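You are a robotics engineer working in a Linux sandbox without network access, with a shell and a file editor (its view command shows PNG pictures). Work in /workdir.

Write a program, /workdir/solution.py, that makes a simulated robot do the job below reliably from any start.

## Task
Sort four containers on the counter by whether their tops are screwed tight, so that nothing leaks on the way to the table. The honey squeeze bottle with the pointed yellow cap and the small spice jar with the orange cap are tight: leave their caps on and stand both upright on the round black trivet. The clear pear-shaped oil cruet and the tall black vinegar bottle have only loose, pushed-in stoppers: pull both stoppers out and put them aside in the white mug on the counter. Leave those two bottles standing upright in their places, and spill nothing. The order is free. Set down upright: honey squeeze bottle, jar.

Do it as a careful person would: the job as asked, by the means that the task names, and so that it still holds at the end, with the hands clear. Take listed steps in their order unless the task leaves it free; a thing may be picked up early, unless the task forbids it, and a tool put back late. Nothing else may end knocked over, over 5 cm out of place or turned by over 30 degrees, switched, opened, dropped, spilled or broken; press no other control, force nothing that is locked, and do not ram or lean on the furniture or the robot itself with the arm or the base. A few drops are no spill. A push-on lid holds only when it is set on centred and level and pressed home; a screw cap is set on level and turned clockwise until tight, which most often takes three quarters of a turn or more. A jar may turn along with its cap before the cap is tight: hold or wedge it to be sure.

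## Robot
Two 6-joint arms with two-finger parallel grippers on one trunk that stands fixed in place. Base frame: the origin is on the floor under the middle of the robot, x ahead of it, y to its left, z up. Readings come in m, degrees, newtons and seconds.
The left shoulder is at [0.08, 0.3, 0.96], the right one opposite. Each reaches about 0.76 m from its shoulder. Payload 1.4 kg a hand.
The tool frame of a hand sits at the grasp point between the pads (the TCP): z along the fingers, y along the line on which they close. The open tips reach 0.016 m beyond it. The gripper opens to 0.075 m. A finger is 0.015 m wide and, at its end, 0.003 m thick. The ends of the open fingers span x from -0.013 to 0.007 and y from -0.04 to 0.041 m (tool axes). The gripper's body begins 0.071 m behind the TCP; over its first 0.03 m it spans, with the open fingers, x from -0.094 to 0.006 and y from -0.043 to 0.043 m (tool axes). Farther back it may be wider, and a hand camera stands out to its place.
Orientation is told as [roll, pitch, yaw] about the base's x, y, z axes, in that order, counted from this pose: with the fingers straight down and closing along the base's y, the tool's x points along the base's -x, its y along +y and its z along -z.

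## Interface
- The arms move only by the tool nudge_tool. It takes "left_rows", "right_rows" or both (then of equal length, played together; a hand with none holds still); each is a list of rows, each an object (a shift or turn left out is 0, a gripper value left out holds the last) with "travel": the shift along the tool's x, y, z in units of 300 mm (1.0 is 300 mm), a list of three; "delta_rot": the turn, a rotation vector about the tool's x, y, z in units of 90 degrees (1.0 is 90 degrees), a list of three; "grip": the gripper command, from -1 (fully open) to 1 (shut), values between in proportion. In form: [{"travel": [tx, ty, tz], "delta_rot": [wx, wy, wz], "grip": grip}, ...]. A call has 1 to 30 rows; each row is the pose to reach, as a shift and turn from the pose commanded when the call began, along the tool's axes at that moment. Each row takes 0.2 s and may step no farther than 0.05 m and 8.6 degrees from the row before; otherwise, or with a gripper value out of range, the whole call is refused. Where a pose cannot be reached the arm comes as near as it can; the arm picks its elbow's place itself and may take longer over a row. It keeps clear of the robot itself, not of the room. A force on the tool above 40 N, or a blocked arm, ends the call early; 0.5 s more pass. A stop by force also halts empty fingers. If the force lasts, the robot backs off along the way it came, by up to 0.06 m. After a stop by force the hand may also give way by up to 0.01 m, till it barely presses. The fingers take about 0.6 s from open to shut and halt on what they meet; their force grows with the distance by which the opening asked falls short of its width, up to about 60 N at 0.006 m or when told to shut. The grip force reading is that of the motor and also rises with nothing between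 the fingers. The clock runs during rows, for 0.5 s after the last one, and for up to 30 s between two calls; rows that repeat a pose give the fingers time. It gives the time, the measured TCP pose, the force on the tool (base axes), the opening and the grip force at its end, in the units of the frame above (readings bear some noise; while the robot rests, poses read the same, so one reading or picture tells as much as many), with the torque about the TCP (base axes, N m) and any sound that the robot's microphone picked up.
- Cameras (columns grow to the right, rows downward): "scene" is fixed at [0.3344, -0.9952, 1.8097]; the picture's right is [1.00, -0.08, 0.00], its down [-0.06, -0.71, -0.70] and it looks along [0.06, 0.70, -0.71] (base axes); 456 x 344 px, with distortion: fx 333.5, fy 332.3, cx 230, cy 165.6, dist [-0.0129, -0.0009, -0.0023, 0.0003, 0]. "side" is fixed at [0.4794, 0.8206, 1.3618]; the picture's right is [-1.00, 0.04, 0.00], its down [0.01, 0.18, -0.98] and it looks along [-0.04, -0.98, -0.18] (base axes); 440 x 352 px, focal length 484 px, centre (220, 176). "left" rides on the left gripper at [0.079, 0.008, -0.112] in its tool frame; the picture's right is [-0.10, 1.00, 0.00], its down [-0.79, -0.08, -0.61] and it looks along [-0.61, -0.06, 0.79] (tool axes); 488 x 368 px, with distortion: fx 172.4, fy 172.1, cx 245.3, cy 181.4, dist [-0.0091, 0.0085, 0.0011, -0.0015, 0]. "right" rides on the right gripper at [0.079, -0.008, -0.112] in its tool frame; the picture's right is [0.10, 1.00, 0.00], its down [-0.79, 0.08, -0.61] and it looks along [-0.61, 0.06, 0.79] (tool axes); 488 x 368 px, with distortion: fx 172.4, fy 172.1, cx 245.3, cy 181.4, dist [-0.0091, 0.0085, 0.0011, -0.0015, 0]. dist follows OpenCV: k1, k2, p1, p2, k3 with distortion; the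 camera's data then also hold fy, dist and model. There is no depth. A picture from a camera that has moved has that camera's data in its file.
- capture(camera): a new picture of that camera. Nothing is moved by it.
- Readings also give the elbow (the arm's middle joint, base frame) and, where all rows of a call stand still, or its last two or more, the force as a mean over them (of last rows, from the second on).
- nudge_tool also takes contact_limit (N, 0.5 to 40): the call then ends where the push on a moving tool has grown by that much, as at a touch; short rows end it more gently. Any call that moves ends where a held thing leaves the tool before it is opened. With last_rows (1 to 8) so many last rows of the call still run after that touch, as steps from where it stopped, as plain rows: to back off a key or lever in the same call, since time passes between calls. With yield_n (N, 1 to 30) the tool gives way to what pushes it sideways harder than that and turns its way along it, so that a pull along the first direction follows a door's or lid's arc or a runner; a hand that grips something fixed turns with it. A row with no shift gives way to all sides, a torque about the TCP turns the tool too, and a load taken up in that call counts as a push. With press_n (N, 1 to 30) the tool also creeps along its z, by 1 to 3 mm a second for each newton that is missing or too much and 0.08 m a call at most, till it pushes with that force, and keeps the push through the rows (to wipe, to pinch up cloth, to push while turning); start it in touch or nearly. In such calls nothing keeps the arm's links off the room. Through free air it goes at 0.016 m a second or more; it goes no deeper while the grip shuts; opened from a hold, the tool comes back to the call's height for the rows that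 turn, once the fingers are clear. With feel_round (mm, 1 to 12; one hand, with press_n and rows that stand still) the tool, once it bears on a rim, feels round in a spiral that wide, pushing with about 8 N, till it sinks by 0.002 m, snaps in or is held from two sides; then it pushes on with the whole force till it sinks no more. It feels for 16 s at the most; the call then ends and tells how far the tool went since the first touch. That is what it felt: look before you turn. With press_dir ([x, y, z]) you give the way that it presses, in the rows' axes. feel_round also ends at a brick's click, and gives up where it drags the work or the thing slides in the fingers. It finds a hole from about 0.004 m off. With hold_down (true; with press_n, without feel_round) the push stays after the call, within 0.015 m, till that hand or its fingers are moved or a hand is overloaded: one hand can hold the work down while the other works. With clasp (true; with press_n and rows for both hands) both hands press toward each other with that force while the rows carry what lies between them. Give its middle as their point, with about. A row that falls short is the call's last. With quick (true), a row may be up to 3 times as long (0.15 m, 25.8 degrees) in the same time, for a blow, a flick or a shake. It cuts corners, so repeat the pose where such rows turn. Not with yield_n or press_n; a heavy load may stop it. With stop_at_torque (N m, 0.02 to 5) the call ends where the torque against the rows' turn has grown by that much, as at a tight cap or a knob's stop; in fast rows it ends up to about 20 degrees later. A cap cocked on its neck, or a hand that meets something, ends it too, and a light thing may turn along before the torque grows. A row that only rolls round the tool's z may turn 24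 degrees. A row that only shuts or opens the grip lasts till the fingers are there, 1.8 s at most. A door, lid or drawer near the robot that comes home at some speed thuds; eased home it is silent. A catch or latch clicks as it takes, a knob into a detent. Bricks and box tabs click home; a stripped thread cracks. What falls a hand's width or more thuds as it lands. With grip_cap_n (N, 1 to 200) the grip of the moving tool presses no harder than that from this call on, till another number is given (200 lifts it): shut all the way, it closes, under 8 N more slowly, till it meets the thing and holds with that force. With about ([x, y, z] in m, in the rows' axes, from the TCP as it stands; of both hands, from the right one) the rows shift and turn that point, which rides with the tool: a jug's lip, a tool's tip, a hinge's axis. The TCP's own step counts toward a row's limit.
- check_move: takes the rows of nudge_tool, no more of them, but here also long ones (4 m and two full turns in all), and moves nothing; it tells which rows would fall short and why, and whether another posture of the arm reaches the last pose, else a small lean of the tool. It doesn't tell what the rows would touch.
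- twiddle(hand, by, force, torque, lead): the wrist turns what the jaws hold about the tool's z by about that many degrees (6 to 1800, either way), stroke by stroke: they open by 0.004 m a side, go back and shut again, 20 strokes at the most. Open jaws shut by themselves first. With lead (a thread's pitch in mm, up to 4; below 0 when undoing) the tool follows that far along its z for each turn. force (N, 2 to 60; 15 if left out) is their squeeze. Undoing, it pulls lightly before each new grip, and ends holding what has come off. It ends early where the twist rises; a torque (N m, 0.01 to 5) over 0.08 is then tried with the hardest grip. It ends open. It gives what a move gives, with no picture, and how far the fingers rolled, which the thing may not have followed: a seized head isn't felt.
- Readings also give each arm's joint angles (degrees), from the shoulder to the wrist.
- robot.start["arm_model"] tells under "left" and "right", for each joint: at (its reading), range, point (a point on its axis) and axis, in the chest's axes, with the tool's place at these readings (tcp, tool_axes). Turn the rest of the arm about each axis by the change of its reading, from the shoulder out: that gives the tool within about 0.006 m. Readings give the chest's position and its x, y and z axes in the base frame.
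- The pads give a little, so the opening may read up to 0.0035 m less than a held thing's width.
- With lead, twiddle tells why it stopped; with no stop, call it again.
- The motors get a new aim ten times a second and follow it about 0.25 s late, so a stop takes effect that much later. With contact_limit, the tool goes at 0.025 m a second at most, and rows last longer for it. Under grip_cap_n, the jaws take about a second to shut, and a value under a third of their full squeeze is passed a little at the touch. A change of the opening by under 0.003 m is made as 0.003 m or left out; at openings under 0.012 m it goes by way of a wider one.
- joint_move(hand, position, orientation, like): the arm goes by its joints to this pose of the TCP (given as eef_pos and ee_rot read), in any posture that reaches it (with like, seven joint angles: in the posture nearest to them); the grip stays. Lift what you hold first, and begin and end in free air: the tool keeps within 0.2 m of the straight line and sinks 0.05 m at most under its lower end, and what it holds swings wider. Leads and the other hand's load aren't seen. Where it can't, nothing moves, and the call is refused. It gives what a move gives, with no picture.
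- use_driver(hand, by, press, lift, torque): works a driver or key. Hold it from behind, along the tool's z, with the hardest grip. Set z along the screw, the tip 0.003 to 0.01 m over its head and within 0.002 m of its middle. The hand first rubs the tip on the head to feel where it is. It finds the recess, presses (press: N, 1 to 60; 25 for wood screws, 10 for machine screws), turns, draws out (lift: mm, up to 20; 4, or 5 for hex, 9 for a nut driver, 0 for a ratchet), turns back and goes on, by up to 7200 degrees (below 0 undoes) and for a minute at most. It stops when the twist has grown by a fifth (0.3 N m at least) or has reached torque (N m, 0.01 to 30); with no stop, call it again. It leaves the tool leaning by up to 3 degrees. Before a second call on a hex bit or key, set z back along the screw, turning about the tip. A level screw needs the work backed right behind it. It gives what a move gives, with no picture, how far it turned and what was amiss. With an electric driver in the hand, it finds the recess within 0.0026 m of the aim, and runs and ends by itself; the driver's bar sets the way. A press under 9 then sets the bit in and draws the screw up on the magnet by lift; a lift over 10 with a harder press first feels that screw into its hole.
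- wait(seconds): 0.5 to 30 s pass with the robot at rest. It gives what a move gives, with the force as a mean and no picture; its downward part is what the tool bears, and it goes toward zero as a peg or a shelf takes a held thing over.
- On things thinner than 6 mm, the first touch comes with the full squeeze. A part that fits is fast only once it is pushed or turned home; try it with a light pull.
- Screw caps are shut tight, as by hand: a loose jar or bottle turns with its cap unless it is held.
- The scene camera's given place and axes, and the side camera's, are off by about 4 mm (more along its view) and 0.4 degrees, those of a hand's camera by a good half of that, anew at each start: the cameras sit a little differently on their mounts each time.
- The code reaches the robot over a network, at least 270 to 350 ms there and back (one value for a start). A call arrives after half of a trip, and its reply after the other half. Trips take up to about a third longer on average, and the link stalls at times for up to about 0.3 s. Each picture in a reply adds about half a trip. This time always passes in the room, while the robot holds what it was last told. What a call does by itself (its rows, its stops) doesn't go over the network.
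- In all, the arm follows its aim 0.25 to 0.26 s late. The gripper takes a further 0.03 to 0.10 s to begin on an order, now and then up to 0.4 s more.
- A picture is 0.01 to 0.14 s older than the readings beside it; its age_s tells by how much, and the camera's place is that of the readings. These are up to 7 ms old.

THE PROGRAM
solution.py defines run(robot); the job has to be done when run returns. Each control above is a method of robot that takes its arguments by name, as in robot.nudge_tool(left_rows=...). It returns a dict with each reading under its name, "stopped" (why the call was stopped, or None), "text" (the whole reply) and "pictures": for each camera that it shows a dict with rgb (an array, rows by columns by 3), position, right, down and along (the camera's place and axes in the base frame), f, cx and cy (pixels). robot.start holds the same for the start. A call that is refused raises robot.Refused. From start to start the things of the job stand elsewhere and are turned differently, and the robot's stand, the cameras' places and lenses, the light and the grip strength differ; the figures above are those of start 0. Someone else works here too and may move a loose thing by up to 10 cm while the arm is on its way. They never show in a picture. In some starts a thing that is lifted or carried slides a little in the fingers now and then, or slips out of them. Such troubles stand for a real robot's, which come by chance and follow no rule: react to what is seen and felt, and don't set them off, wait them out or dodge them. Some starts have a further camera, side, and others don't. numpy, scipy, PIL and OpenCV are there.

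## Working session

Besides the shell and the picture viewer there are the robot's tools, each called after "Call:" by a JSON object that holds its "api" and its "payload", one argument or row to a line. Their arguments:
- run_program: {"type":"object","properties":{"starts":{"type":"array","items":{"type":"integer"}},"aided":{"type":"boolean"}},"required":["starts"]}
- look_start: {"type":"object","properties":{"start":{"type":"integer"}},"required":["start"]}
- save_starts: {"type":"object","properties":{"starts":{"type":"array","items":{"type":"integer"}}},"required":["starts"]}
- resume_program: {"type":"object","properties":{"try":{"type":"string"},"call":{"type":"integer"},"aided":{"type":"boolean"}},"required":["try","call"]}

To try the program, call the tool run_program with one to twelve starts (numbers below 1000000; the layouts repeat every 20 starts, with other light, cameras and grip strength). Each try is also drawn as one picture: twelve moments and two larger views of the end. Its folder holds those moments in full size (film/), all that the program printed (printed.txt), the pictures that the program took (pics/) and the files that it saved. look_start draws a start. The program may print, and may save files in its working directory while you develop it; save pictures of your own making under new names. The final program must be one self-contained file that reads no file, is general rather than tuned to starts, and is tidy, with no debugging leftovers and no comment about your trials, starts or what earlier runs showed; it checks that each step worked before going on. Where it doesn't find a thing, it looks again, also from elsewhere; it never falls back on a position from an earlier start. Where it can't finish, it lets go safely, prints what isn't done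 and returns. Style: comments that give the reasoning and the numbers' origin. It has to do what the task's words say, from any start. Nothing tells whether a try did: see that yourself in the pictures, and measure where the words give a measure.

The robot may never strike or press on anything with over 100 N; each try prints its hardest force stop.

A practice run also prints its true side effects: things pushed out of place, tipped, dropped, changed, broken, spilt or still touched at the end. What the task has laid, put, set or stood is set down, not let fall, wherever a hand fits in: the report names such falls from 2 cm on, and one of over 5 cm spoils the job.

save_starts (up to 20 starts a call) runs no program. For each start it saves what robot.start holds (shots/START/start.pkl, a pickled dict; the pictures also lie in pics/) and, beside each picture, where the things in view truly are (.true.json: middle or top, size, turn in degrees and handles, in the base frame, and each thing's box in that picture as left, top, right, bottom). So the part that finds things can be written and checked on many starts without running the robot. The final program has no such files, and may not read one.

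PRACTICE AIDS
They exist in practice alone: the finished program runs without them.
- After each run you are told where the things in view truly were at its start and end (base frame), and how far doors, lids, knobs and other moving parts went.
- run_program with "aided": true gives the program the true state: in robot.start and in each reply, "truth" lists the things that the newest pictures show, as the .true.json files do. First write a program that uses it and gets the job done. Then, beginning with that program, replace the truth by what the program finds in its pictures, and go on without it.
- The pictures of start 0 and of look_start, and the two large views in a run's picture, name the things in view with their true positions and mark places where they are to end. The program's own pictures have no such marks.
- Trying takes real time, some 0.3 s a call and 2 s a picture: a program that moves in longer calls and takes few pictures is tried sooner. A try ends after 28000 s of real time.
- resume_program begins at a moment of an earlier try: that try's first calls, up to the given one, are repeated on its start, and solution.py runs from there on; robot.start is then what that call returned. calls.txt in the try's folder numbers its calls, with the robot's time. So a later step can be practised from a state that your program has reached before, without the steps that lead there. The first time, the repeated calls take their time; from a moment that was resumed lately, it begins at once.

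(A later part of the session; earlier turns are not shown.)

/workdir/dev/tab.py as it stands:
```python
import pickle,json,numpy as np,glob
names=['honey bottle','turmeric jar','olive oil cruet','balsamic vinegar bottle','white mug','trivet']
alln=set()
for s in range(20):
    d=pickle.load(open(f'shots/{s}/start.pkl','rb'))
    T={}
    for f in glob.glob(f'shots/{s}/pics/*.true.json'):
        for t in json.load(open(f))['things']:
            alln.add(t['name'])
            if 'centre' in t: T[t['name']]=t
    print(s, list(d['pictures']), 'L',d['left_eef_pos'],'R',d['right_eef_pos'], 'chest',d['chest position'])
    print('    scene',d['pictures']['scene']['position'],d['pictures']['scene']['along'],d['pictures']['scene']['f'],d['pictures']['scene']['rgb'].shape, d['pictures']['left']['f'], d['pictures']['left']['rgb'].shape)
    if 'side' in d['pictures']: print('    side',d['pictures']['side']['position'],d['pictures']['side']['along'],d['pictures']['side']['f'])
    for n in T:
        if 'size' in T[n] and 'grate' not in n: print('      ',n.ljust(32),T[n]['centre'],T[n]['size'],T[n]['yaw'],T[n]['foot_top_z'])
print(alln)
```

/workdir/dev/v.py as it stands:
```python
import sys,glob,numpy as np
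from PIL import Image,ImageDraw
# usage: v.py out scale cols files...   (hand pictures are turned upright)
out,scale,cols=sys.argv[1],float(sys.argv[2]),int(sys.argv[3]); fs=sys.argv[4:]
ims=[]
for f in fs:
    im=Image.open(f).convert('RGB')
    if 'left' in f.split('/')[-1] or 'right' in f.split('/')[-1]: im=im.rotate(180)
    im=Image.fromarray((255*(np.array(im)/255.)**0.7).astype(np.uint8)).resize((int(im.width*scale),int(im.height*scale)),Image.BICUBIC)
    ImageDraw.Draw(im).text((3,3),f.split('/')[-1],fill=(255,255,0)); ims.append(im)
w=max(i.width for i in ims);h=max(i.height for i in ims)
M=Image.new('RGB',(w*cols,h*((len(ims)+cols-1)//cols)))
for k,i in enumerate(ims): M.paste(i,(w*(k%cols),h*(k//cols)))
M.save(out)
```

View /workdir/dev/z.png

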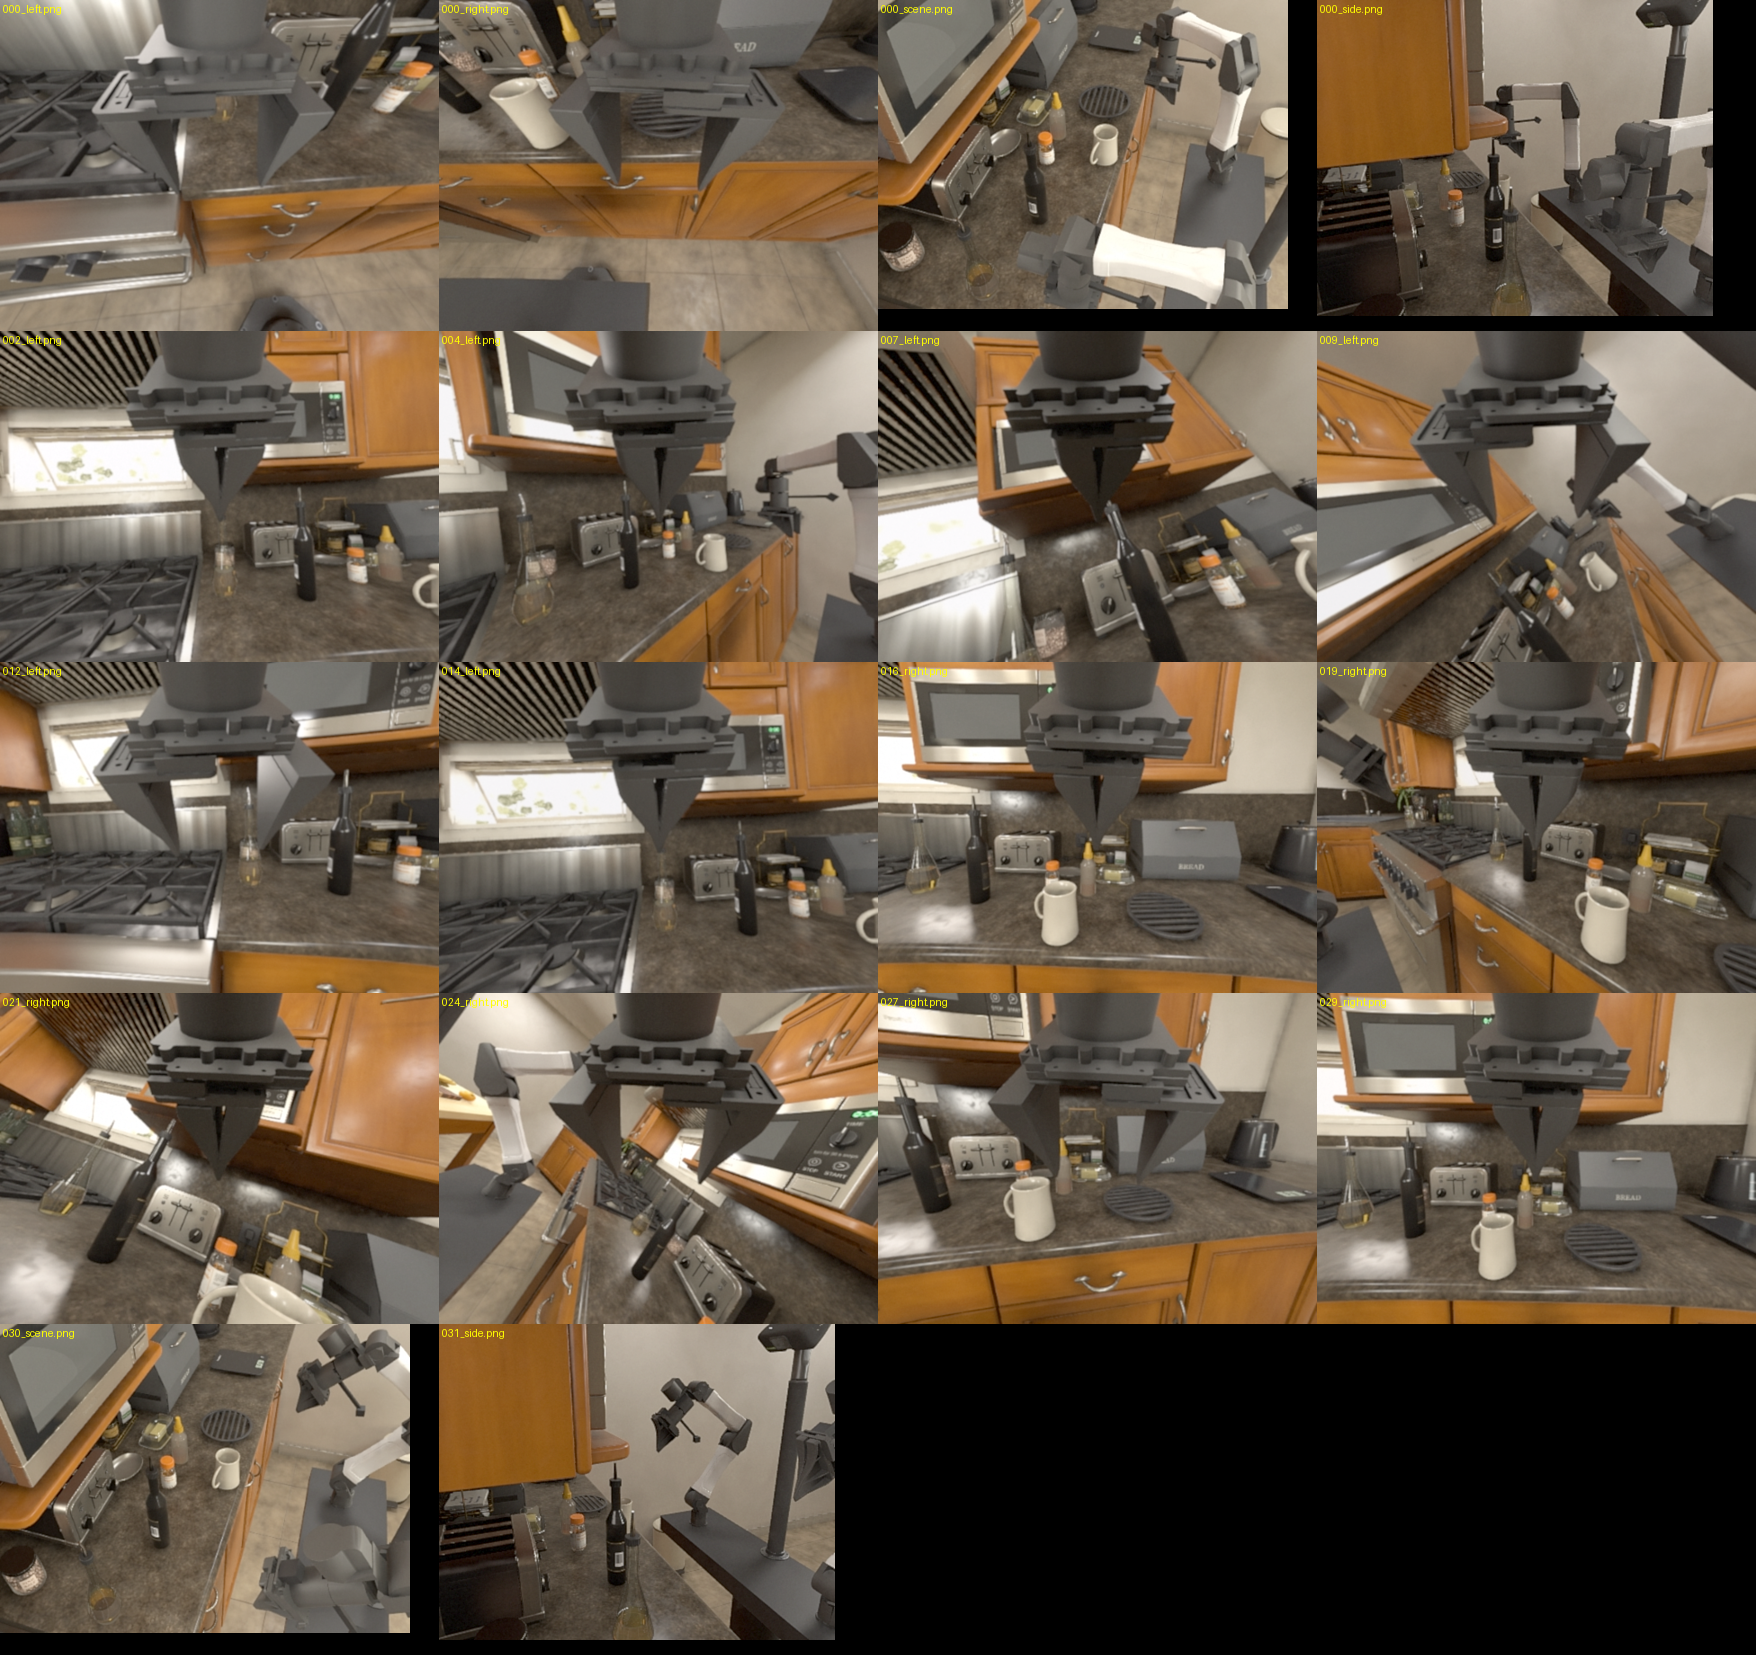

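```bash
cd /workdir; for s in 3 11 13; do echo start $s; python dev/vp0.py runs/011_start$s/log.pkl; done; python dev/tab.py | grep -v -e scene -e side -e stopper -e cap | head -150
```

```text
start 3
scene  world [-0.3 -0.  -0.2] +- [0.12 0.1  0.08] 208
right  world [ 3.6  1.6 -3.8] tool [-3.5  1.7  3.8] +- [0.11 0.08 0.11] 106 q [-36.   1.  91.  87.  -1. -36.]
left   world [-1.4 -4.4  1.5] tool [ 1.4 -4.4 -1.5] +- [0.15 0.1  0.11] 160 q [-0.  5. 88. 88.  0.  0.]
side   world [ 0.  -0.  -0.2] +- [0.14 0.07 0.15] 157
left   world [-1.3 -4.7  0.4] tool [ 0.5 -4.7 -1.3] +- [0.08 0.08 0.07] 210 q [  0. -35.  86.  80.   0.  -0.]
left   world [-3.  -2.5  0.5] tool [ 0.4 -3.8 -1.1] +- [0.09 0.1  0.1 ] 108 q [-35. -25.  80.  80.  -0.   0.]
left   world [-3.4 -1.7 -0.7] tool [ 1.  -2.2 -3. ] +- [0.07 0.22 0.12] 132 q [-50. -25. 118.  20.  44.  -0.]
left   world [-2.7 -3.2 -0.2] tool [-2.6 -3.3  0.2] +- [0.09 0.11 0.12] 113 q [-20. -32.  80.  70. -20.  50.]
left   world [-0.7 -4.9  0.4] tool [ 0.9 -4.7 -1.3] +- [0.07 0.1  0.08] 212 q [ 10. -35. 100.  75.  -0.   0.]
left   world [-1.1 -4.7  0.5] tool [ 0.3 -4.7 -1.2] +- [0.09 0.07 0.07] 196 q [  1. -35.  86.  79.  -1.   0.]
right  world [ 3.6  3.2 -2. ] tool [-0.9  3.3  4. ] +- [0.06 0.12 0.09] 154 q [ -1. -35.  85.  81.   0.  -0.]
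right  world [-0.1  4.8 -2.1] tool [-0.4  3.9  3.4] +- [0.09 0.1  0.1 ] 178 q [ 34. -25.  80.  80.   0.   0.]
right  world [-0.3  2.6 -0.2] tool [-0.5  2.6 -0.1] +- [0.08 0.1  0.15] 165 q [ 50. -25. 117.  21. -44.   0.]
right  world [ 1.3  5.7 -0.8] tool [-3.2  1.6  4.6] +- [0.07 0.1  0.1 ] 174 q [ 20. -32.  80.  70.  20. -50.]
right  world [ 4.   2.8 -2.1] tool [-1.2  3.4  3.9] +- [0.07 0.11 0.09] 160 q [-10. -35. 100.  74.   0.  -0.]
right  world [ 3.7  3.5 -2. ] tool [-0.8  3.5  4. ] +- [0.07 0.13 0.1 ] 148 q [ -1. -35.  85.  80.  -0.   0.]
scene  world [-0.2  0.1 -0.2] +- [0.13 0.09 0.08] 193
side   world [-0.   0.  -0.4] +- [0.13 0.08 0.17] 147
start 11
scene  world [ 0.1 -0.3  0.1] +- [0.09 0.13 0.06] 229
right  world [-0.3  1.3 -0.9] tool [0.2 1.3 0.9] +- [0.11 0.1  0.15] 65 q [ 0. 27. 93. 60. -1. -0.]
left   world [ 1.2 -5.6 -2.8] tool [-1.2 -5.6  2.8] +- [0.13 0.14 0.14] 84 q [ 0. 26. 91. 63.  0.  0.]
side   world [ 0.1 -0.1 -0.2] +- [0.15 0.07 0.17] 185
left   world [ 2.6 -6.2 -0.7] tool [-1.2 -6.2  2.5] +- [0.07 0.08 0.09] 188 q [  1. -35.  85.  80.  -1.   1.]
left   world [-0.9 -6.  -1.1] tool [-1.2 -5.4  2.7] +- [0.08 0.12 0.13] 109 q [-34. -25.  80.  80.  -0.   1.]
left   world [-0.2 -3.7 -0.1] tool [-0.9 -3.6  0. ] +- [0.07 0.17 0.12] 154 q [-50. -25. 117.  20.  44.  -0.]
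left   world [-0.7 -7.1 -0.6] tool [-4.7 -3.5  4.1] +- [0.08 0.12 0.16] 103 q [-20. -32.  81.  69. -20.  50.]
left   world [ 3.8 -5.4 -1.3] tool [-1.4 -6.   2.8] +- [0.08 0.1  0.1 ] 188 q [ 10. -35. 100.  74.  -0.   1.]
left   world [ 2.5 -6.3 -0.5] tool [-1.2 -6.2  2.3] +- [0.07 0.09 0.1 ] 177 q [  1. -35.  85.  80.  -1.   1.]
right  world [ 0.3  1.2 -0.7] tool [0.4 1.2 0.7] +- [0.06 0.08 0.1 ] 158 q [ -0. -35.  85.  80.   0.  -0.]
right  world [-1.4  1.  -0.8] tool [0.9 1.7 0.1] +- [0.09 0.15 0.09] 137 q [ 35. -25.  80.  80.  -0.   0.]
right  world [-1.9  0.7 -0.3] tool [ 0.6  1.  -1.7] +- [0.06 0.11 0.08] 136 q [ 50. -25. 118.  21. -45.   0.]
right  world [-0.7  1.6 -0.5] tool [-0.9  1.4  0.8] +- [0.06 0.12 0.09] 147 q [ 20. -32.  81.  69.  20. -50.]
right  world [ 0.8  1.3 -0.5] tool [-0.1  1.4  0.7] +- [0.05 0.09 0.13] 105 q [-10. -35. 100.  75.  -0.  -0.]
right  world [ 0.3  1.2 -1. ] tool [0.6 1.2 0.9] +- [0.06 0.09 0.09] 157 q [ -1. -35.  86.  79.   0.  -0.]
scene  world [ 0.  -0.4  0.1] +- [0.09 0.1  0.06] 201
side   world [ 0.2 -0.1 -0.1] +- [0.14 0.08 0.14] 156
start 13
scene  world [ 0.1  0.2 -0.2] +- [0.15 0.06 0.08] 209
right  world [-1.6  1.1  7.7] tool [ 1.5  1.  -7.7] +- [0.09 0.08 0.15] 89 q [  0.   8. 118.  53.  -1.  -0.]
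left   world [ 2.2 -3.3  0.4] tool [-2.2 -3.3 -0.5] +- [0.1  0.09 0.11] 128 q [ -0.   8. 118.  55.   0.   0.]
side   world [0.1 0.  0.3] +- [0.08 0.09 0.15] 208
left   world [ 0.5 -3.4  1.6] tool [-1.5 -3.4 -0.6] +- [0.06 0.07 0.08] 228 q [  0. -35.  85.  79.  -0.   0.]
left   world [-1.  -3.1  1.7] tool [-1.9 -3.1 -0.5] +- [0.08 0.11 0.11] 116 q [-35. -25.  81.  80.   0.   0.]
left   world [-2.1 -2.5  1.5] tool [-1.6 -2.2 -2.4] +- [0.07 0.12 0.1 ] 196 q [-50. -25. 117.  21.  45.  -0.]
left   world [-1.1 -3.2  1.8] tool [-3.6 -1.   0.4] +- [0.08 0.11 0.13] 126 q [-21. -32.  81.  69. -19.  50.]
left   world [ 1.3 -2.9  1.3] tool [-1.4 -3.1 -0.5] +- [0.06 0.07 0.07] 207 q [ 10. -35. 100.  74.  -0.  -0.]
left   world [ 0.6 -3.5  1.8] tool [-1.8 -3.5 -0.7] +- [0.06 0.07 0.08] 228 q [  1. -35.  85.  80.  -1.   1.]
right  world [-6.6  0.4  3.5] tool [ 1.6  0.5 -7.3] +- [0.06 0.1  0.1 ] 200 q [  0. -35.  86.  80.   0.  -0.]
right  world [-6.6 -3.   4.1] tool [ 2.2  1.3 -7.9] +- [0.08 0.11 0.1 ] 146 q [ 35. -25.  80.  80.  -0.   0.]
right  world [-9.2 -0.4  0.5] tool [ 1.9  0.6 -9. ] +- [0.06 0.09 0.09] 163 q [ 50. -25. 117.  21. -45.   0.]
right  world [-6.7 -3.6  2.3] tool [-0.3  2.2 -7.6] +- [0.07 0.12 0.1 ] 149 q [ 20. -32.  80.  70.  20. -50.]
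right  world [-5.4  1.9  4.7] tool [ 1.2  1.  -7.2] +- [0.06 0.1  0.12] 155 q [-10. -35. 100.  74.   0.  -0.]
right  world [-6.5  0.6  3.7] tool [ 1.4  0.6 -7.3] +- [0.06 0.09 0.09] 198 q [ -1. -35.  85.  80.   1.  -1.]
scene  world [ 0.2  0.1 -0.3] +- [0.15 0.06 0.07] 192
side   world [ 0.1 -0.1  0.3] +- [0.07 0.08 0.12] 206
       honey bottle                     [0.563, -0.388, 0.997] [0.05, 0.05, 0.134] 94.0 [0.93, 1.064]
       turmeric jar                     [0.539, -0.254, 0.98] [0.043, 0.043, 0.1] 28.0 [0.93, 1.03]
       olive oil cruet                  [0.571, 0.113, 1.047] [0.078, 0.075, 0.235] -157.0 [0.93, 1.165]
       white mug                        [0.402, -0.361, 0.981] [0.113, 0.079, 0.102] 15.0 [0.93, 1.032]
       balsamic vinegar bottle          [0.557, -0.175, 1.062] [0.051, 0.051, 0.265] -144.0 [0.93, 1.195]
       trivet                           [0.483, -0.575, 0.939] [0.18, 0.18, 0.018] -148.0 [0.93, 0.948]
       honey bottle                     [0.665, -0.062, 0.997] [0.05, 0.05, 0.134] -48.0 [0.93, 1.064]
       turmeric jar                     [0.694, 0.075, 0.98] [0.043, 0.043, 0.1] 172.0 [0.93, 1.03]
       olive oil cruet                  [0.508, 0.402, 1.047] [0.078, 0.075, 0.235] 126.0 [0.93, 1.165]
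       white mug                        [0.505, 0.067, 0.981] [0.113, 0.079, 0.102] 152.0 [0.93, 1.032]
       balsamic vinegar bottle          [0.569, 0.212, 1.062] [0.051, 0.051, 0.265] -41.0 [0.93, 1.195]
       trivet                           [0.57, -0.233, 0.939] [0.18, 0.18, 0.018] 111.0 [0.93, 0.948]
       honey bottle                     [0.709, 0.114, 0.997] [0.05, 0.05, 0.134] -63.0 [0.93, 1.064]
       turmeric jar                     [0.694, 0.193, 0.98] [0.043, 0.043, 0.1] 9.0 [0.93, 1.03]
       olive oil cruet                  [0.605, 0.422, 1.047] [0.078, 0.075, 0.235] -13.0 [0.93, 1.165]
       white mug                        [0.532, 0.138, 0.981] [0.113, 0.079, 0.102] -139.0 [0.93, 1.032]
       balsamic vinegar bottle          [0.663, 0.265, 1.062] [0.051, 0.051, 0.265] -164.0 [0.93, 1.195]
       trivet                           [0.617, -0.051, 0.939] [0.18, 0.18, 0.018] -97.0 [0.93, 0.948]
       kitchen scale                    [0.63, -0.6, 0.939] [0.17, 0.22, 0.018] -90.0 [0.93, 0.948]
       honey bottle                     [0.576, -0.267, 0.997] [0.05, 0.05, 0.134] -127.0 [0.93, 1.064]
       turmeric jar                     [0.572, -0.153, 0.98] [0.043, 0.043, 0.1] -160.0 [0.93, 1.03]
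       olive oil cruet                  [0.567, 0.273, 1.047] [0.078, 0.075, 0.235] -106.0 [0.93, 1.165]
       white mug                        [0.417, -0.203, 0.981] [0.113, 0.079, 0.102] -111.0 [0.93, 1.032]
       balsamic vinegar bottle          [0.52, 0.049, 1.062] [0.051, 0.051, 0.265] -95.0 [0.93, 1.195]
       trivet                           [0.476, -0.467, 0.939] [0.18, 0.18, 0.018] 95.0 [0.93, 0.948]
       honey bottle                     [0.554, -0.299, 0.997] [0.05, 0.05, 0.134] -177.0 [0.93, 1.064]
       turmeric jar                     [0.594, -0.07, 0.98] [0.043, 0.043, 0.1] 69.0 [0.93, 1.03]
       olive oil cruet                  [0.423, 0.167, 1.047] [0.078, 0.075, 0.235] -47.0 [0.93, 1.165]
       white mug                        [0.411, -0.169, 0.981] [0.113, 0.079, 0.102] -86.0 [0.93, 1.032]
       balsamic vinegar bottle          [0.45, -0.043, 1.062] [0.051, 0.051, 0.265] -78.0 [0.93, 1.195]
       trivet                           [0.489, -0.529, 0.939] [0.18, 0.18, 0.018] -150.0 [0.93, 0.948]
       honey bottle                     [0.618, -0.085, 0.997] [0.05, 0.05, 0.134] -96.0 [0.93, 1.064]
       turmeric jar                     [0.573, 0.068, 0.98] [0.043, 0.043, 0.1] -2.0 [0.93, 1.03]
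       olive oil cruet                  [0.58, 0.278, 1.047] [0.078, 0.075, 0.235] -90.0 [0.93, 1.165]
       white mug                        [0.458, -0.058, 0.981] [0.113, 0.079, 0.102] 24.0 [0.93, 1.032]
       balsamic vinegar bottle          [0.436, 0.161, 1.062] [0.051, 0.051, 0.265] -4.0 [0.93, 1.195]
       trivet                           [0.49, -0.309, 0.939] [0.18, 0.18, 0.018] -40.0 [0.93, 0.948]
       honey bottle                     [0.636, -0.261, 0.997] [0.05, 0.05, 0.134] -6.0 [0.93, 1.064]
       turmeric jar                     [0.66, -0.15, 0.98] [0.043, 0.043, 0.1] -54.0 [0.93, 1.03]
       olive oil cruet                  [0.486, 0.115, 1.047] [0.078, 0.075, 0.235] 53.0 [0.93, 1.165]
       white mug                        [0.506, -0.172, 0.981] [0.113, 0.079, 0.102] -84.0 [0.93, 1.032]
       balsamic vinegar bottle          [0.477, 0.007, 1.062] [0.051, 0.051, 0.265] 97.0 [0.93, 1.195]
       trivet                           [0.504, -0.444, 0.939] [0.18, 0.18, 0.018] 14.0 [0.93, 0.948]
       glass butter dish                [0.735, -0.41, 0.936] [0.158, 0.092, 0.012] -96.0 [0.93, 0.942]
       honey bottle                     [0.587, -0.128, 0.997] [0.05, 0.05, 0.134] 15.0 [0.93, 1.064]
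       turmeric jar                     [0.665, 0.017, 0.98] [0.043, 0.043, 0.1] 174.0 [0.93, 1.03]
       olive oil cruet                  [0.529, 0.259, 1.047] [0.078, 0.075, 0.235] 86.0 [0.93, 1.165]
       white mug                        [0.474, -0.162, 0.981] [0.113, 0.079, 0.102] -129.0 [0.93, 1.032]
       balsamic vinegar bottle          [0.576, 0.086, 1.062] [0.051, 0.051, 0.265] -99.0 [0.93, 1.195]
       trivet                           [0.531, -0.386, 0.939] [0.18, 0.18, 0.018] 49.0 [0.93, 0.948]
       glass butter dish                [0.735, -0.31, 0.936] [0.158, 0.092, 0.012] -96.0 [0.93, 0.942]
       butter                           [0.735, -0.307, 0.95] [0.062, 0.032, 0.03] -96.0 [0.935, 0.965]
       honey bottle                     [0.688, -0.176, 0.997] [0.05, 0.05, 0.134] 37.0 [0.93, 1.064]
       turmeric jar                     [0.585, -0.192, 0.98] [0.043, 0.043, 0.1] 64.0 [0.93, 1.03]
       olive oil cruet                  [0.654, 0.228, 1.047] [0.078, 0.075, 0.235] 166.0 [0.93, 1.165]
       white mug                        [0.547, 0.022, 0.981] [0.113, 0.079, 0.102] 4.0 [0.93, 1.032]
       balsamic vinegar bottle          [0.647, 0.046, 1.062] [0.051, 0.051, 0.265] 98.0 [0.93, 1.195]
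       trivet                           [0.572, -0.368, 0.939] [0.18, 0.18, 0.018] -60.0 [0.93, 0.948]
       honey bottle                     [0.696, 0.013, 0.997] [0.05, 0.05, 0.134] -124.0 [0.93, 1.064]
       turmeric jar                     [0.716, 0.085, 0.98] [0.043, 0.043, 0.1] -176.0 [0.93, 1.03]
       olive oil cruet                  [0.631, 0.342, 1.047] [0.078, 0.075, 0.235] 44.0 [0.93, 1.165]
       white mug                        [0.547, 0.089, 0.981] [0.113, 0.079, 0.102] 25.0 [0.93, 1.032]
       balsamic vinegar bottle          [0.627, 0.224, 1.062] [0.051, 0.051, 0.265] 24.0 [0.93, 1.195]
       trivet                           [0.536, -0.215, 0.939] [0.18, 0.18, 0.018] -78.0 [0.93, 0.948]
       honey bottle                     [0.591, -0.337, 0.997] [0.05, 0.05, 0.134] 156.0 [0.93, 1.064]
       turmeric jar                     [0.666, -0.295, 0.98] [0.043, 0.043, 0.1] -58.0 [0.93, 1.03]
       olive oil cruet                  [0.504, 0.117, 1.047] [0.078, 0.075, 0.235] 5.0 [0.93, 1.165]
       white mug                        [0.481, -0.268, 0.981] [0.113, 0.079, 0.102] -11.0 [0.93, 1.032]
       balsamic vinegar bottle          [0.572, -0.093, 1.062] [0.051, 0.051, 0.265] -110.0 [0.93, 1.195]
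       trivet                           [0.506, -0.492, 0.939] [0.18, 0.18, 0.018] -4.0 [0.93, 0.948]
       honey bottle                     [0.762, -0.136, 0.997] [0.05, 0.05, 0.134] 15.0 [0.93, 1.064]
       turmeric jar                     [0.749, -0.043, 0.98] [0.043, 0.043, 0.1] -154.0 [0.93, 1.03]
       olive oil cruet                  [0.623, 0.355, 1.047] [0.078, 0.075, 0.235] -41.0 [0.93, 1.165]
       white mug                        [0.567, -0.105, 0.981] [0.113, 0.079, 0.102] -139.0 [0.93, 1.032]
       balsamic vinegar bottle          [0.666, 0.063, 1.062] [0.051, 0.051, 0.265] -74.0 [0.93, 1.195]
       trivet                           [0.651, -0.329, 0.939] [0.18, 0.18, 0.018] -77.0 [0.93, 0.948]
       glass butter dish                [0.835, -0.31, 0.936] [0.158, 0.092, 0.012] -96.0 [0.93, 0.942]
       butter                           [0.835, -0.307, 0.95] [0.062, 0.032, 0.03] -96.0 [0.935, 0.965]
       butter dish cover                [0.835, -0.31, 0.961] [0.13, 0.07, 0.053] -96.0 [0.935, 0.988]
       honey bottle                     [0.609, -0.261, 0.997] [0.05, 0.05, 0.134] 113.0 [0.93, 1.064]
       turmeric jar                     [0.594, -0.185, 0.98] [0.043, 0.043, 0.1] 20.0 [0.93, 1.03]
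       olive oil cruet                  [0.625, 0.249, 1.047] [0.078, 0.075, 0.235] 142.0 [0.93, 1.165]
       white mug                        [0.488, -0.219, 0.981] [0.113, 0.079, 0.102] 59.0 [0.93, 1.032]
       balsamic vinegar bottle          [0.573, 0.056, 1.062] [0.051, 0.051, 0.265] -99.0 [0.93, 1.195]
       trivet                           [0.525, -0.464, 0.939] [0.18, 0.18, 0.018] 84.0 [0.93, 0.948]
       glass butter dish                [0.735, -0.41, 0.936] [0.158, 0.092, 0.012] -96.0 [0.93, 0.942]
       butter                           [0.735, -0.407, 0.95] [0.062, 0.032, 0.03] -96.0 [0.935, 0.965]
       honey bottle                     [0.613, 0.087, 0.997] [0.05, 0.05, 0.134] -9.0 [0.93, 1.064]
       turmeric jar                     [0.649, 0.22, 0.98] [0.043, 0.043, 0.1] 69.0 [0.93, 1.03]
       olive oil cruet                  [0.5, 0.369, 1.047] [0.078, 0.075, 0.235] -89.0 [0.93, 1.165]
       white mug                        [0.504, 0.225, 0.981] [0.113, 0.079, 0.102] -25.0 [0.93, 1.032]
       balsamic vinegar bottle          [0.667, 0.298, 1.062] [0.051, 0.051, 0.265] -179.0 [0.93, 1.195]
       trivet                           [0.566, -0.245, 0.939] [0.18, 0.18, 0.018] 23.0 [0.93, 0.948]
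       honey bottle                     [0.623, -0.296, 0.997] [0.05, 0.05, 0.134] -25.0 [0.93, 1.064]
       turmeric jar                     [0.628, 0.003, 0.98] [0.043, 0.043, 0.1] 158.0 [0.93, 1.03]
       olive oil cruet                  [0.581, 0.357, 1.047] [0.078, 0.075, 0.235] -54.0 [0.93, 1.165]
       white mug                        [0.477, -0.008, 0.981] [0.113, 0.079, 0.102] 41.0 [0.93, 1.032]
       balsamic vinegar bottle          [0.539, 0.114, 1.062] [0.051, 0.051, 0.265] -62.0 [0.93, 1.195]
       trivet                           [0.483, -0.284, 0.939] [0.18, 0.18, 0.018] -3.0 [0.93, 0.948]
       glass butter dish                [0.735, -0.31, 0.936] [0.158, 0.092, 0.012] -96.0 [0.93, 0.942]
       butter                           [0.735, -0.307, 0.95] [0.062, 0.032, 0.03] -96.0 [0.935, 0.965]
       honey bottle                     [0.602, -0.14, 0.997] [0.05, 0.05, 0.134] 31.0 [0.93, 1.064]
       turmeric jar                     [0.69, -0.12, 0.98] [0.043, 0.043, 0.1] -164.0 [0.93, 1.03]
       olive oil cruet                  [0.62, 0.138, 1.047] [0.078, 0.075, 0.235] 110.0 [0.93, 1.165]
       white mug                        [0.51, -0.015, 0.981] [0.113, 0.079, 0.102] 134.0 [0.93, 1.032]
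       balsamic vinegar bottle          [0.641, 0.023, 1.062] [0.051, 0.051, 0.265] 84.0 [0.93, 1.195]
       trivet                           [0.586, -0.403, 0.939] [0.18, 0.18, 0.018] -74.0 [0.93, 0.948]
       honey bottle                     [0.646, -0.168, 0.997] [0.05, 0.05, 0.134] -74.0 [0.93, 1.064]
       turmeric jar                     [0.598, -0.057, 0.98] [0.043, 0.043, 0.1] -179.0 [0.93, 1.03]
       olive oil cruet                  [0.591, 0.313, 1.047] [0.078, 0.075, 0.235] 61.0 [0.93, 1.165]
       white mug                        [0.53, -0.168, 0.981] [0.113, 0.079, 0.102] -64.0 [0.93, 1.032]
       balsamic vinegar bottle          [0.522, 0.072, 1.062] [0.051, 0.051, 0.265] 54.0 [0.93, 1.195]
       trivet                           [0.561, -0.4, 0.939] [0.18, 0.18, 0.018] -164.0 [0.93, 0.948]
       honey bottle                     [0.738, -0.075, 0.997] [0.05, 0.05, 0.134] -155.0 [0.93, 1.064]
       turmeric jar                     [0.757, 0.02, 0.98] [0.043, 0.043, 0.1] 70.0 [0.93, 1.03]
       olive oil cruet                  [0.636, 0.28, 1.047] [0.078, 0.075, 0.235] 145.0 [0.93, 1.165]
       white mug                        [0.605, -0.119, 0.981] [0.113, 0.079, 0.102] -19.0 [0.93, 1.032]
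       balsamic vinegar bottle          [0.583, 0.16, 1.062] [0.051, 0.051, 0.265] 121.0 [0.93, 1.195]
       trivet                           [0.664, -0.3, 0.939] [0.18, 0.18, 0.018] 96.0 [0.93, 0.948]
       glass butter dish                [0.835, -0.31, 0.936] [0.158, 0.092, 0.012] -96.0 [0.93, 0.942]
       butter                           [0.835, -0.307, 0.95] [0.062, 0.032, 0.03] -96.0 [0.935, 0.965]
       butter dish cover                [0.835, -0.31, 0.961] [0.13, 0.07, 0.053] -96.0 [0.935, 0.988]
       honey bottle                     [0.649, 0.009, 0.997] [0.05, 0.05, 0.134] 18.0 [0.93, 1.064]
       turmeric jar                     [0.616, 0.131, 0.98] [0.043, 0.043, 0.1] 118.0 [0.93, 1.03]
       olive oil cruet                  [0.575, 0.374, 1.047] [0.078, 0.075, 0.235] 33.0 [0.93, 1.165]
       white mug                        [0.504, 0.054, 0.981] [0.113, 0.079, 0.102] 42.0 [0.93, 1.032]
       balsamic vinegar bottle          [0.586, 0.205, 1.062] [0.051, 0.051, 0.265] -108.0 [0.93, 1.195]
       trivet                           [0.561, -0.291, 0.939] [0.18, 0.18, 0.018] 95.0 [0.93, 0.948]
       honey bottle                     [0.65, -0.271, 0.997] [0.05, 0.05, 0.134] 164.0 [0.93, 1.064]
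       turmeric jar                     [0.575, -0.177, 0.98] [0.043, 0.043, 0.1] -133.0 [0.93, 1.03]
       olive oil cruet                  [0.625, 0.2, 1.047] [0.078, 0.075, 0.235] -136.0 [0.93, 1.165]
       white mug                        [0.453, -0.144, 0.981] [0.113, 0.079, 0.102] 91.0 [0.93, 1.032]
       balsamic vinegar bottle          [0.603, -0.025, 1.062] [0.051, 0.051, 0.265] -44.0 [0.93, 1.195]
       trivet                           [0.557, -0.515, 0.939] [0.18, 0.18, 0.018] -89.0 [0.93, 0.948]
```

```bash
cd /workdir; ls runs/004_start0/pics runs/005_start0/pics runs/007_start0/pics runs/008_start0/pics runs/009_start0/pics | grep png | tr '\n' ' '; python - <<'E'
import pickle
for s in range(0,40,3):
    d=pickle.load(open(f'shots/{s}/start.pkl','rb'))
    print(s,[(c,round(p['f']),p['rgb'].shape[:2]) for c,p in d['pictures'].items()])
print(d['text'][:3000]); print(d.keys())
E
```

```text
000_left.png 000_right.png 000_scene.png 000_side.png 003_right.png 006_left.png 009_left.png 011_left.png 012_side.png 013_left.png 016_left.png 024_left.png 025_side.png 000_left.png 000_right.png 000_scene.png 000_side.png 006_left.png 009_left.png 017_left.png 018_side.png 022_right.png 025_right.png 034_right.png 035_side.png 000_left.png 000_right.png 000_scene.png 000_side.png 006_left.png 008_left.png 011_left.png 015_right.png 018_right.png 019_scene.png 036_right.png 037_scene.png 038_side.png 015_right.png 017_right.png 033_right.png 034_scene.png 039_right.png 041_right.png 042_scene.png 045_right.png 0 [('scene', 334, (344, 456)), ('right', 172, (368, 488)), ('left', 172, (368, 488)), ('side', 484, (352, 440))]
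3 [('scene', 452, (344, 456)), ('right', 172, (368, 488)), ('left', 172, (368, 488)), ('side', 381, (352, 440))]
6 [('scene', 376, (344, 456)), ('right', 172, (368, 488)), ('left', 172, (368, 488)), ('side', 466, (352, 440))]
9 [('scene', 473, (344, 456)), ('right', 172, (368, 488)), ('left', 172, (368, 488)), ('side', 414, (352, 440))]
12 [('scene', 300, (344, 456)), ('right', 172, (368, 488)), ('left', 172, (368, 488)), ('side', 406, (352, 440))]
15 [('scene', 473, (344, 456)), ('right', 172, (368, 488)), ('left', 172, (368, 488)), ('side', 306, (352, 440))]
18 [('scene', 294, (344, 456)), ('right', 172, (368, 488)), ('left', 172, (368, 488)), ('side', 484, (352, 440))]
21 [('scene', 332, (344, 456)), ('right', 172, (368, 488)), ('left', 172, (368, 488)), ('side', 426, (352, 440))]
24 [('scene', 321, (344, 456)), ('right', 172, (368, 488)), ('left', 172, (368, 488)), ('side', 470, (352, 440))]
27 [('scene', 308, (344, 456)), ('right', 172, (368, 488)), ('left', 172, (368, 488)), ('side', 388, (352, 440))]
30 [('scene', 330, (344, 456)), ('right', 172, (368, 488)), ('left', 172, (368, 488)), ('side', 484, (352, 440))]
33 [('scene', 398, (344, 456)), ('right', 172, (368, 488)), ('left', 172, (368, 488)), ('side', 410, (352, 440))]
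36 [('scene', 348, (344, 456)), ('right', 172, (368, 488)), ('left', 172, (368, 488)), ('side', 484, (352, 440))]
39 [('scene', 449, (344, 456)), ('right', 172, (368, 488)), ('left', 172, (368, 488)), ('side', 418, (352, 440))]
time: 0.0
left_eef_pos: [0.3, 0.2459, 0.8855]
left_ee_rot: [0.2, -0.4, 0.1]
left_contact_force: [-0.2, 0.1, 0.8]
left_moment: [0.02, 0.02, -0.01]
left_opening: 0.075
left_grip_force: 0.0
left_joint angles: [10.9, 7.5, 0.0, 118.6, 53.6, 90.2, 11.0]
left_elbow: [0.1141, 0.2899, 1.2221]
right_eef_pos: [0.3061, -0.2974, 0.8843]
right_ee_rot: [0.4, -0.2, 0.6]
right_contact_force: [0.6, -0.1, -0.6]
right_moment: [-0.01, -0.01, 0.02]
right_opening: 0.075
right_grip_force: 0.1
right_joint angles: [0.3, 7.9, 0.0, 118.4, 53.5, 89.6, -0.3]
right_elbow: [0.1161, -0.3002, 1.2211]
chest position: [0.0001, 0.0, 0.96]
chest axes: [[1.0, 0.0, 0.0], [0.0, 1.0, 0.0], [0.0, 0.0, 1.0]]
dict_keys(['stopped', 'text', 'time', 'left_eef_pos', 'left_ee_rot', 'left_contact_force', 'left_moment', 'left_opening', 'left_grip_force', 'left_joint angles', 'left_elbow', 'right_eef_pos', 'right_ee_rot', 'right_contact_force', 'right_moment', 'right_opening', 'right_grip_force', 'right_joint angles', 'right_elbow', 'chest position', 'chest axes', 'pictures', 'arm_model'])
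```

```bash
cd /workdir; python dev/v.py dev/z.png 1.0 4 runs/004_start0/pics/{003_right,006_left,009_left,011_left,013_left}.png runs/007_start0/pics/{006_left,008_left,015_right,018_right,036_right}.png runs/009_start0/pics/{041_right,045_right}.png
```

```text
Traceback (most recent call last):
  File "/workdir/dev/v.py", line 7, in <module>
    im=Image.open(f).convert('RGB')
       ~~~~~~~~~~^^^
FileNotFoundError: [Errno 2] No such file or directory: 'runs/004_start0/pics/013_left.png'
```

View /workdir/dev/z.png

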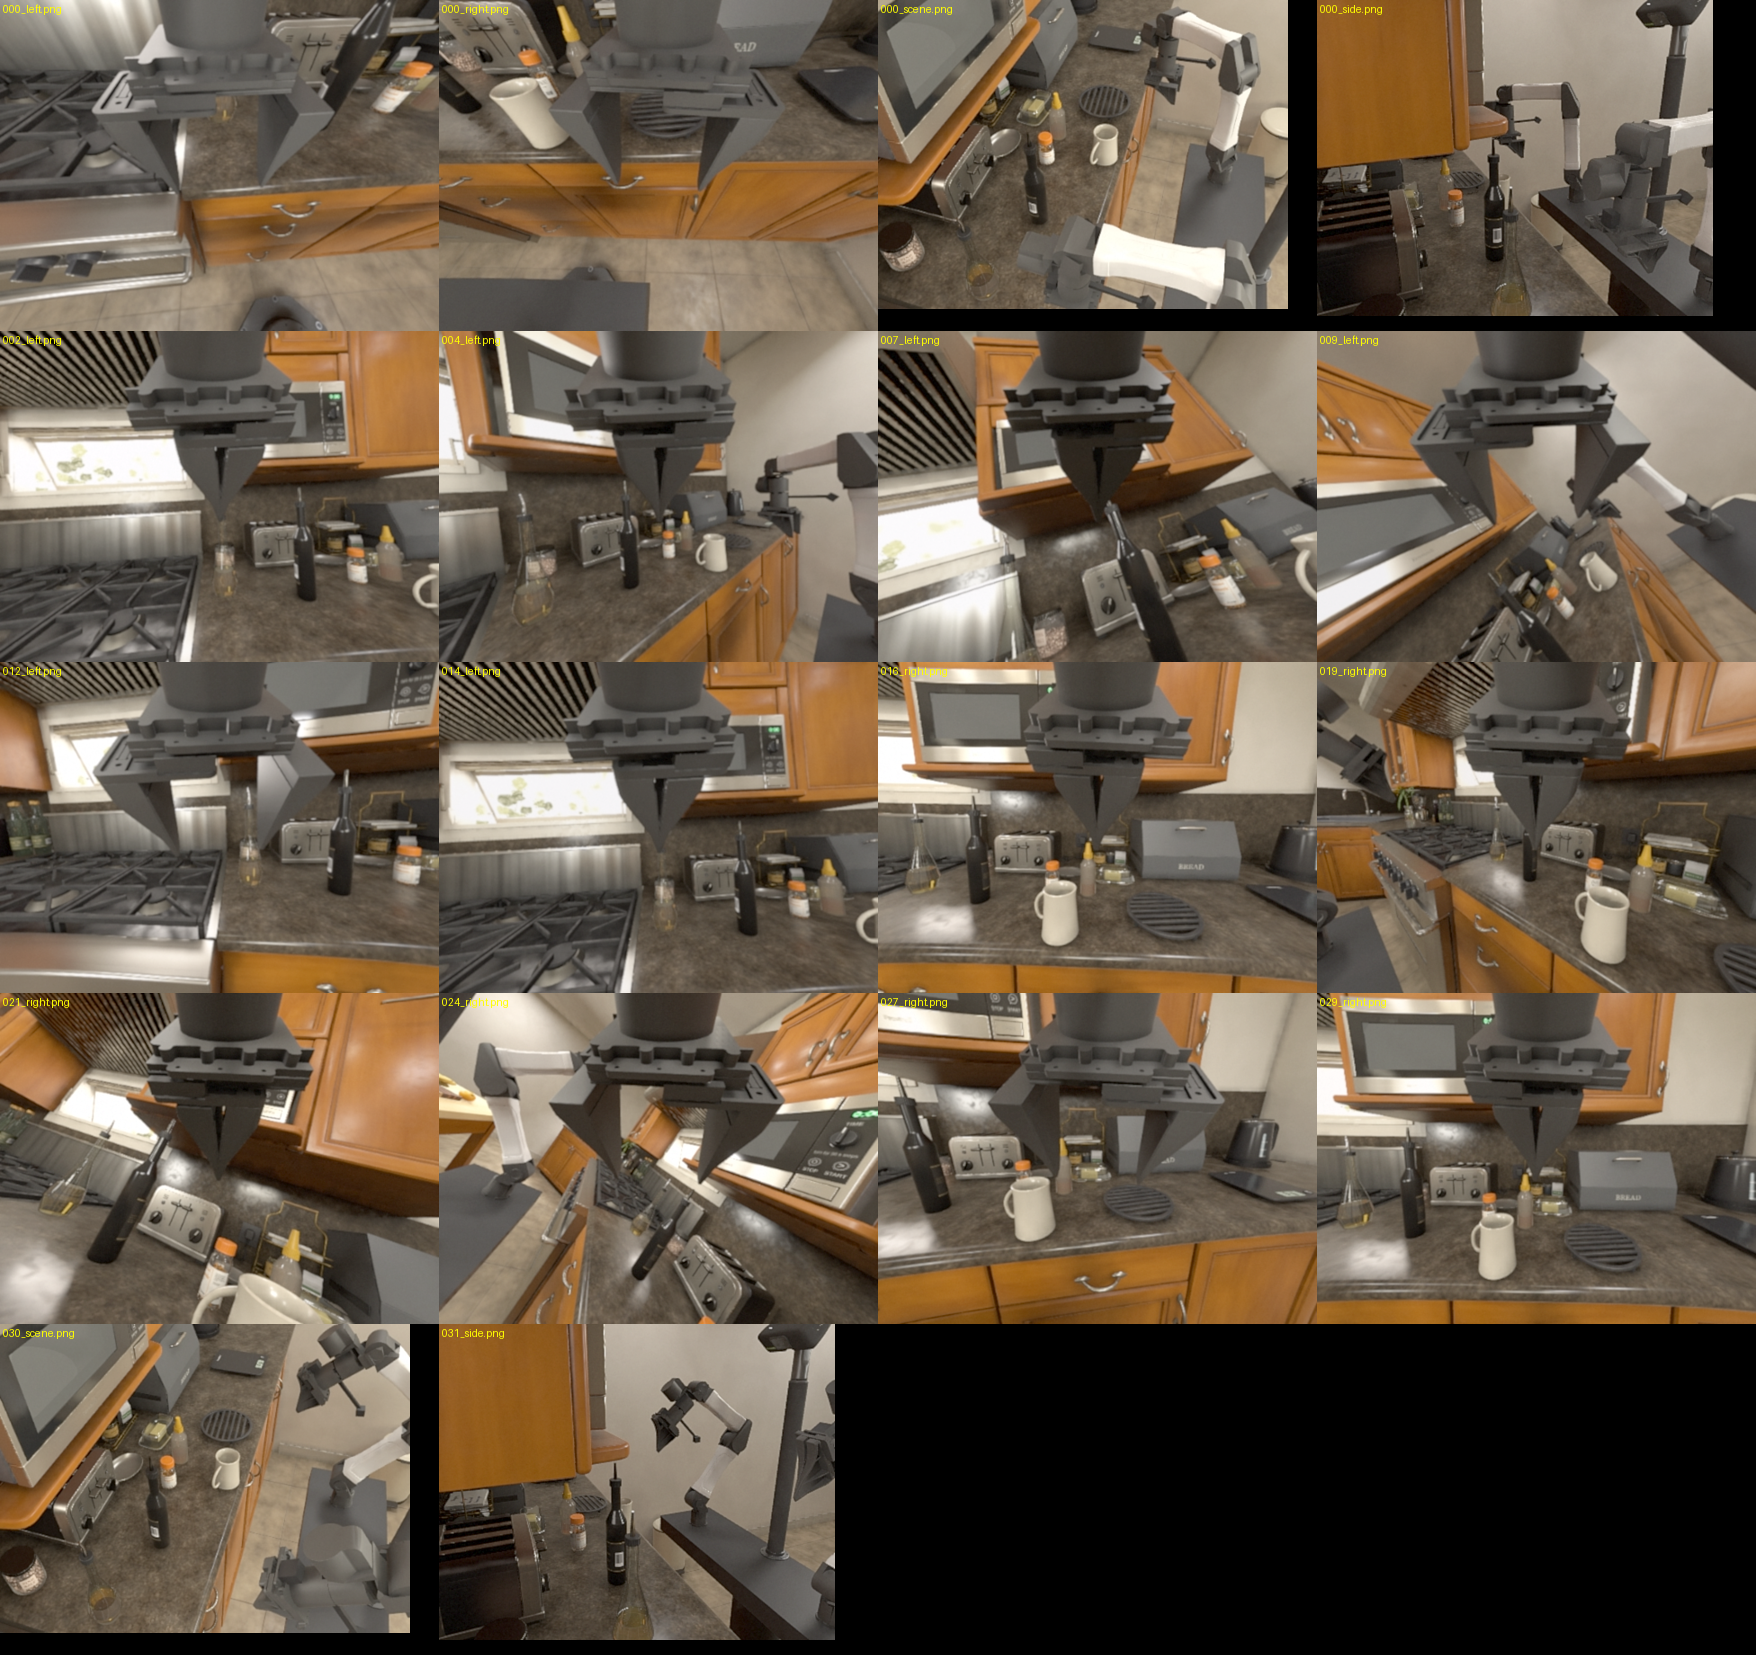

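```bash
cd /workdir; for r in 004 005 007 008 009; do echo $r $(ls runs/${r}_start0/pics | grep png); done; python dev/v.py dev/z.png 1.0 3 runs/005_start0/pics/{006_left,009_left}.png runs/007_start0/pics/{006_left,022_right,025_right}.png runs/008_start0/pics/{006_left,008_left,015_right,018_right}.png 2>&1 | tail -1
```

```text
004 000_left.png 000_right.png 000_scene.png 000_side.png 003_right.png 006_left.png 009_left.png 011_left.png 012_side.png
005 013_left.png 016_left.png 024_left.png 025_side.png
007 000_left.png 000_right.png 000_scene.png 000_side.png 006_left.png 009_left.png 017_left.png 018_side.png 022_right.png 025_right.png 034_right.png 035_side.png
008 000_left.png 000_right.png 000_scene.png 000_side.png 006_left.png 008_left.png 011_left.png 015_right.png 018_right.png 019_scene.png 036_right.png 037_scene.png 038_side.png
009 015_right.png 017_right.png 033_right.png 034_scene.png 039_right.png 041_right.png 042_scene.png 045_right.png
FileNotFoundError: [Errno 2] No such file or directory: 'runs/005_start0/pics/006_left.png'
```

```bash
cd /workdir; python dev/v.py dev/z.png 1.0 3 runs/004_start0/pics/{006_left,009_left}.png runs/007_start0/pics/{006_left,022_right,025_right}.png runs/008_start0/pics/{006_left,008_left,015_right,018_right}.png && echo ok
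```

```text
ok
```

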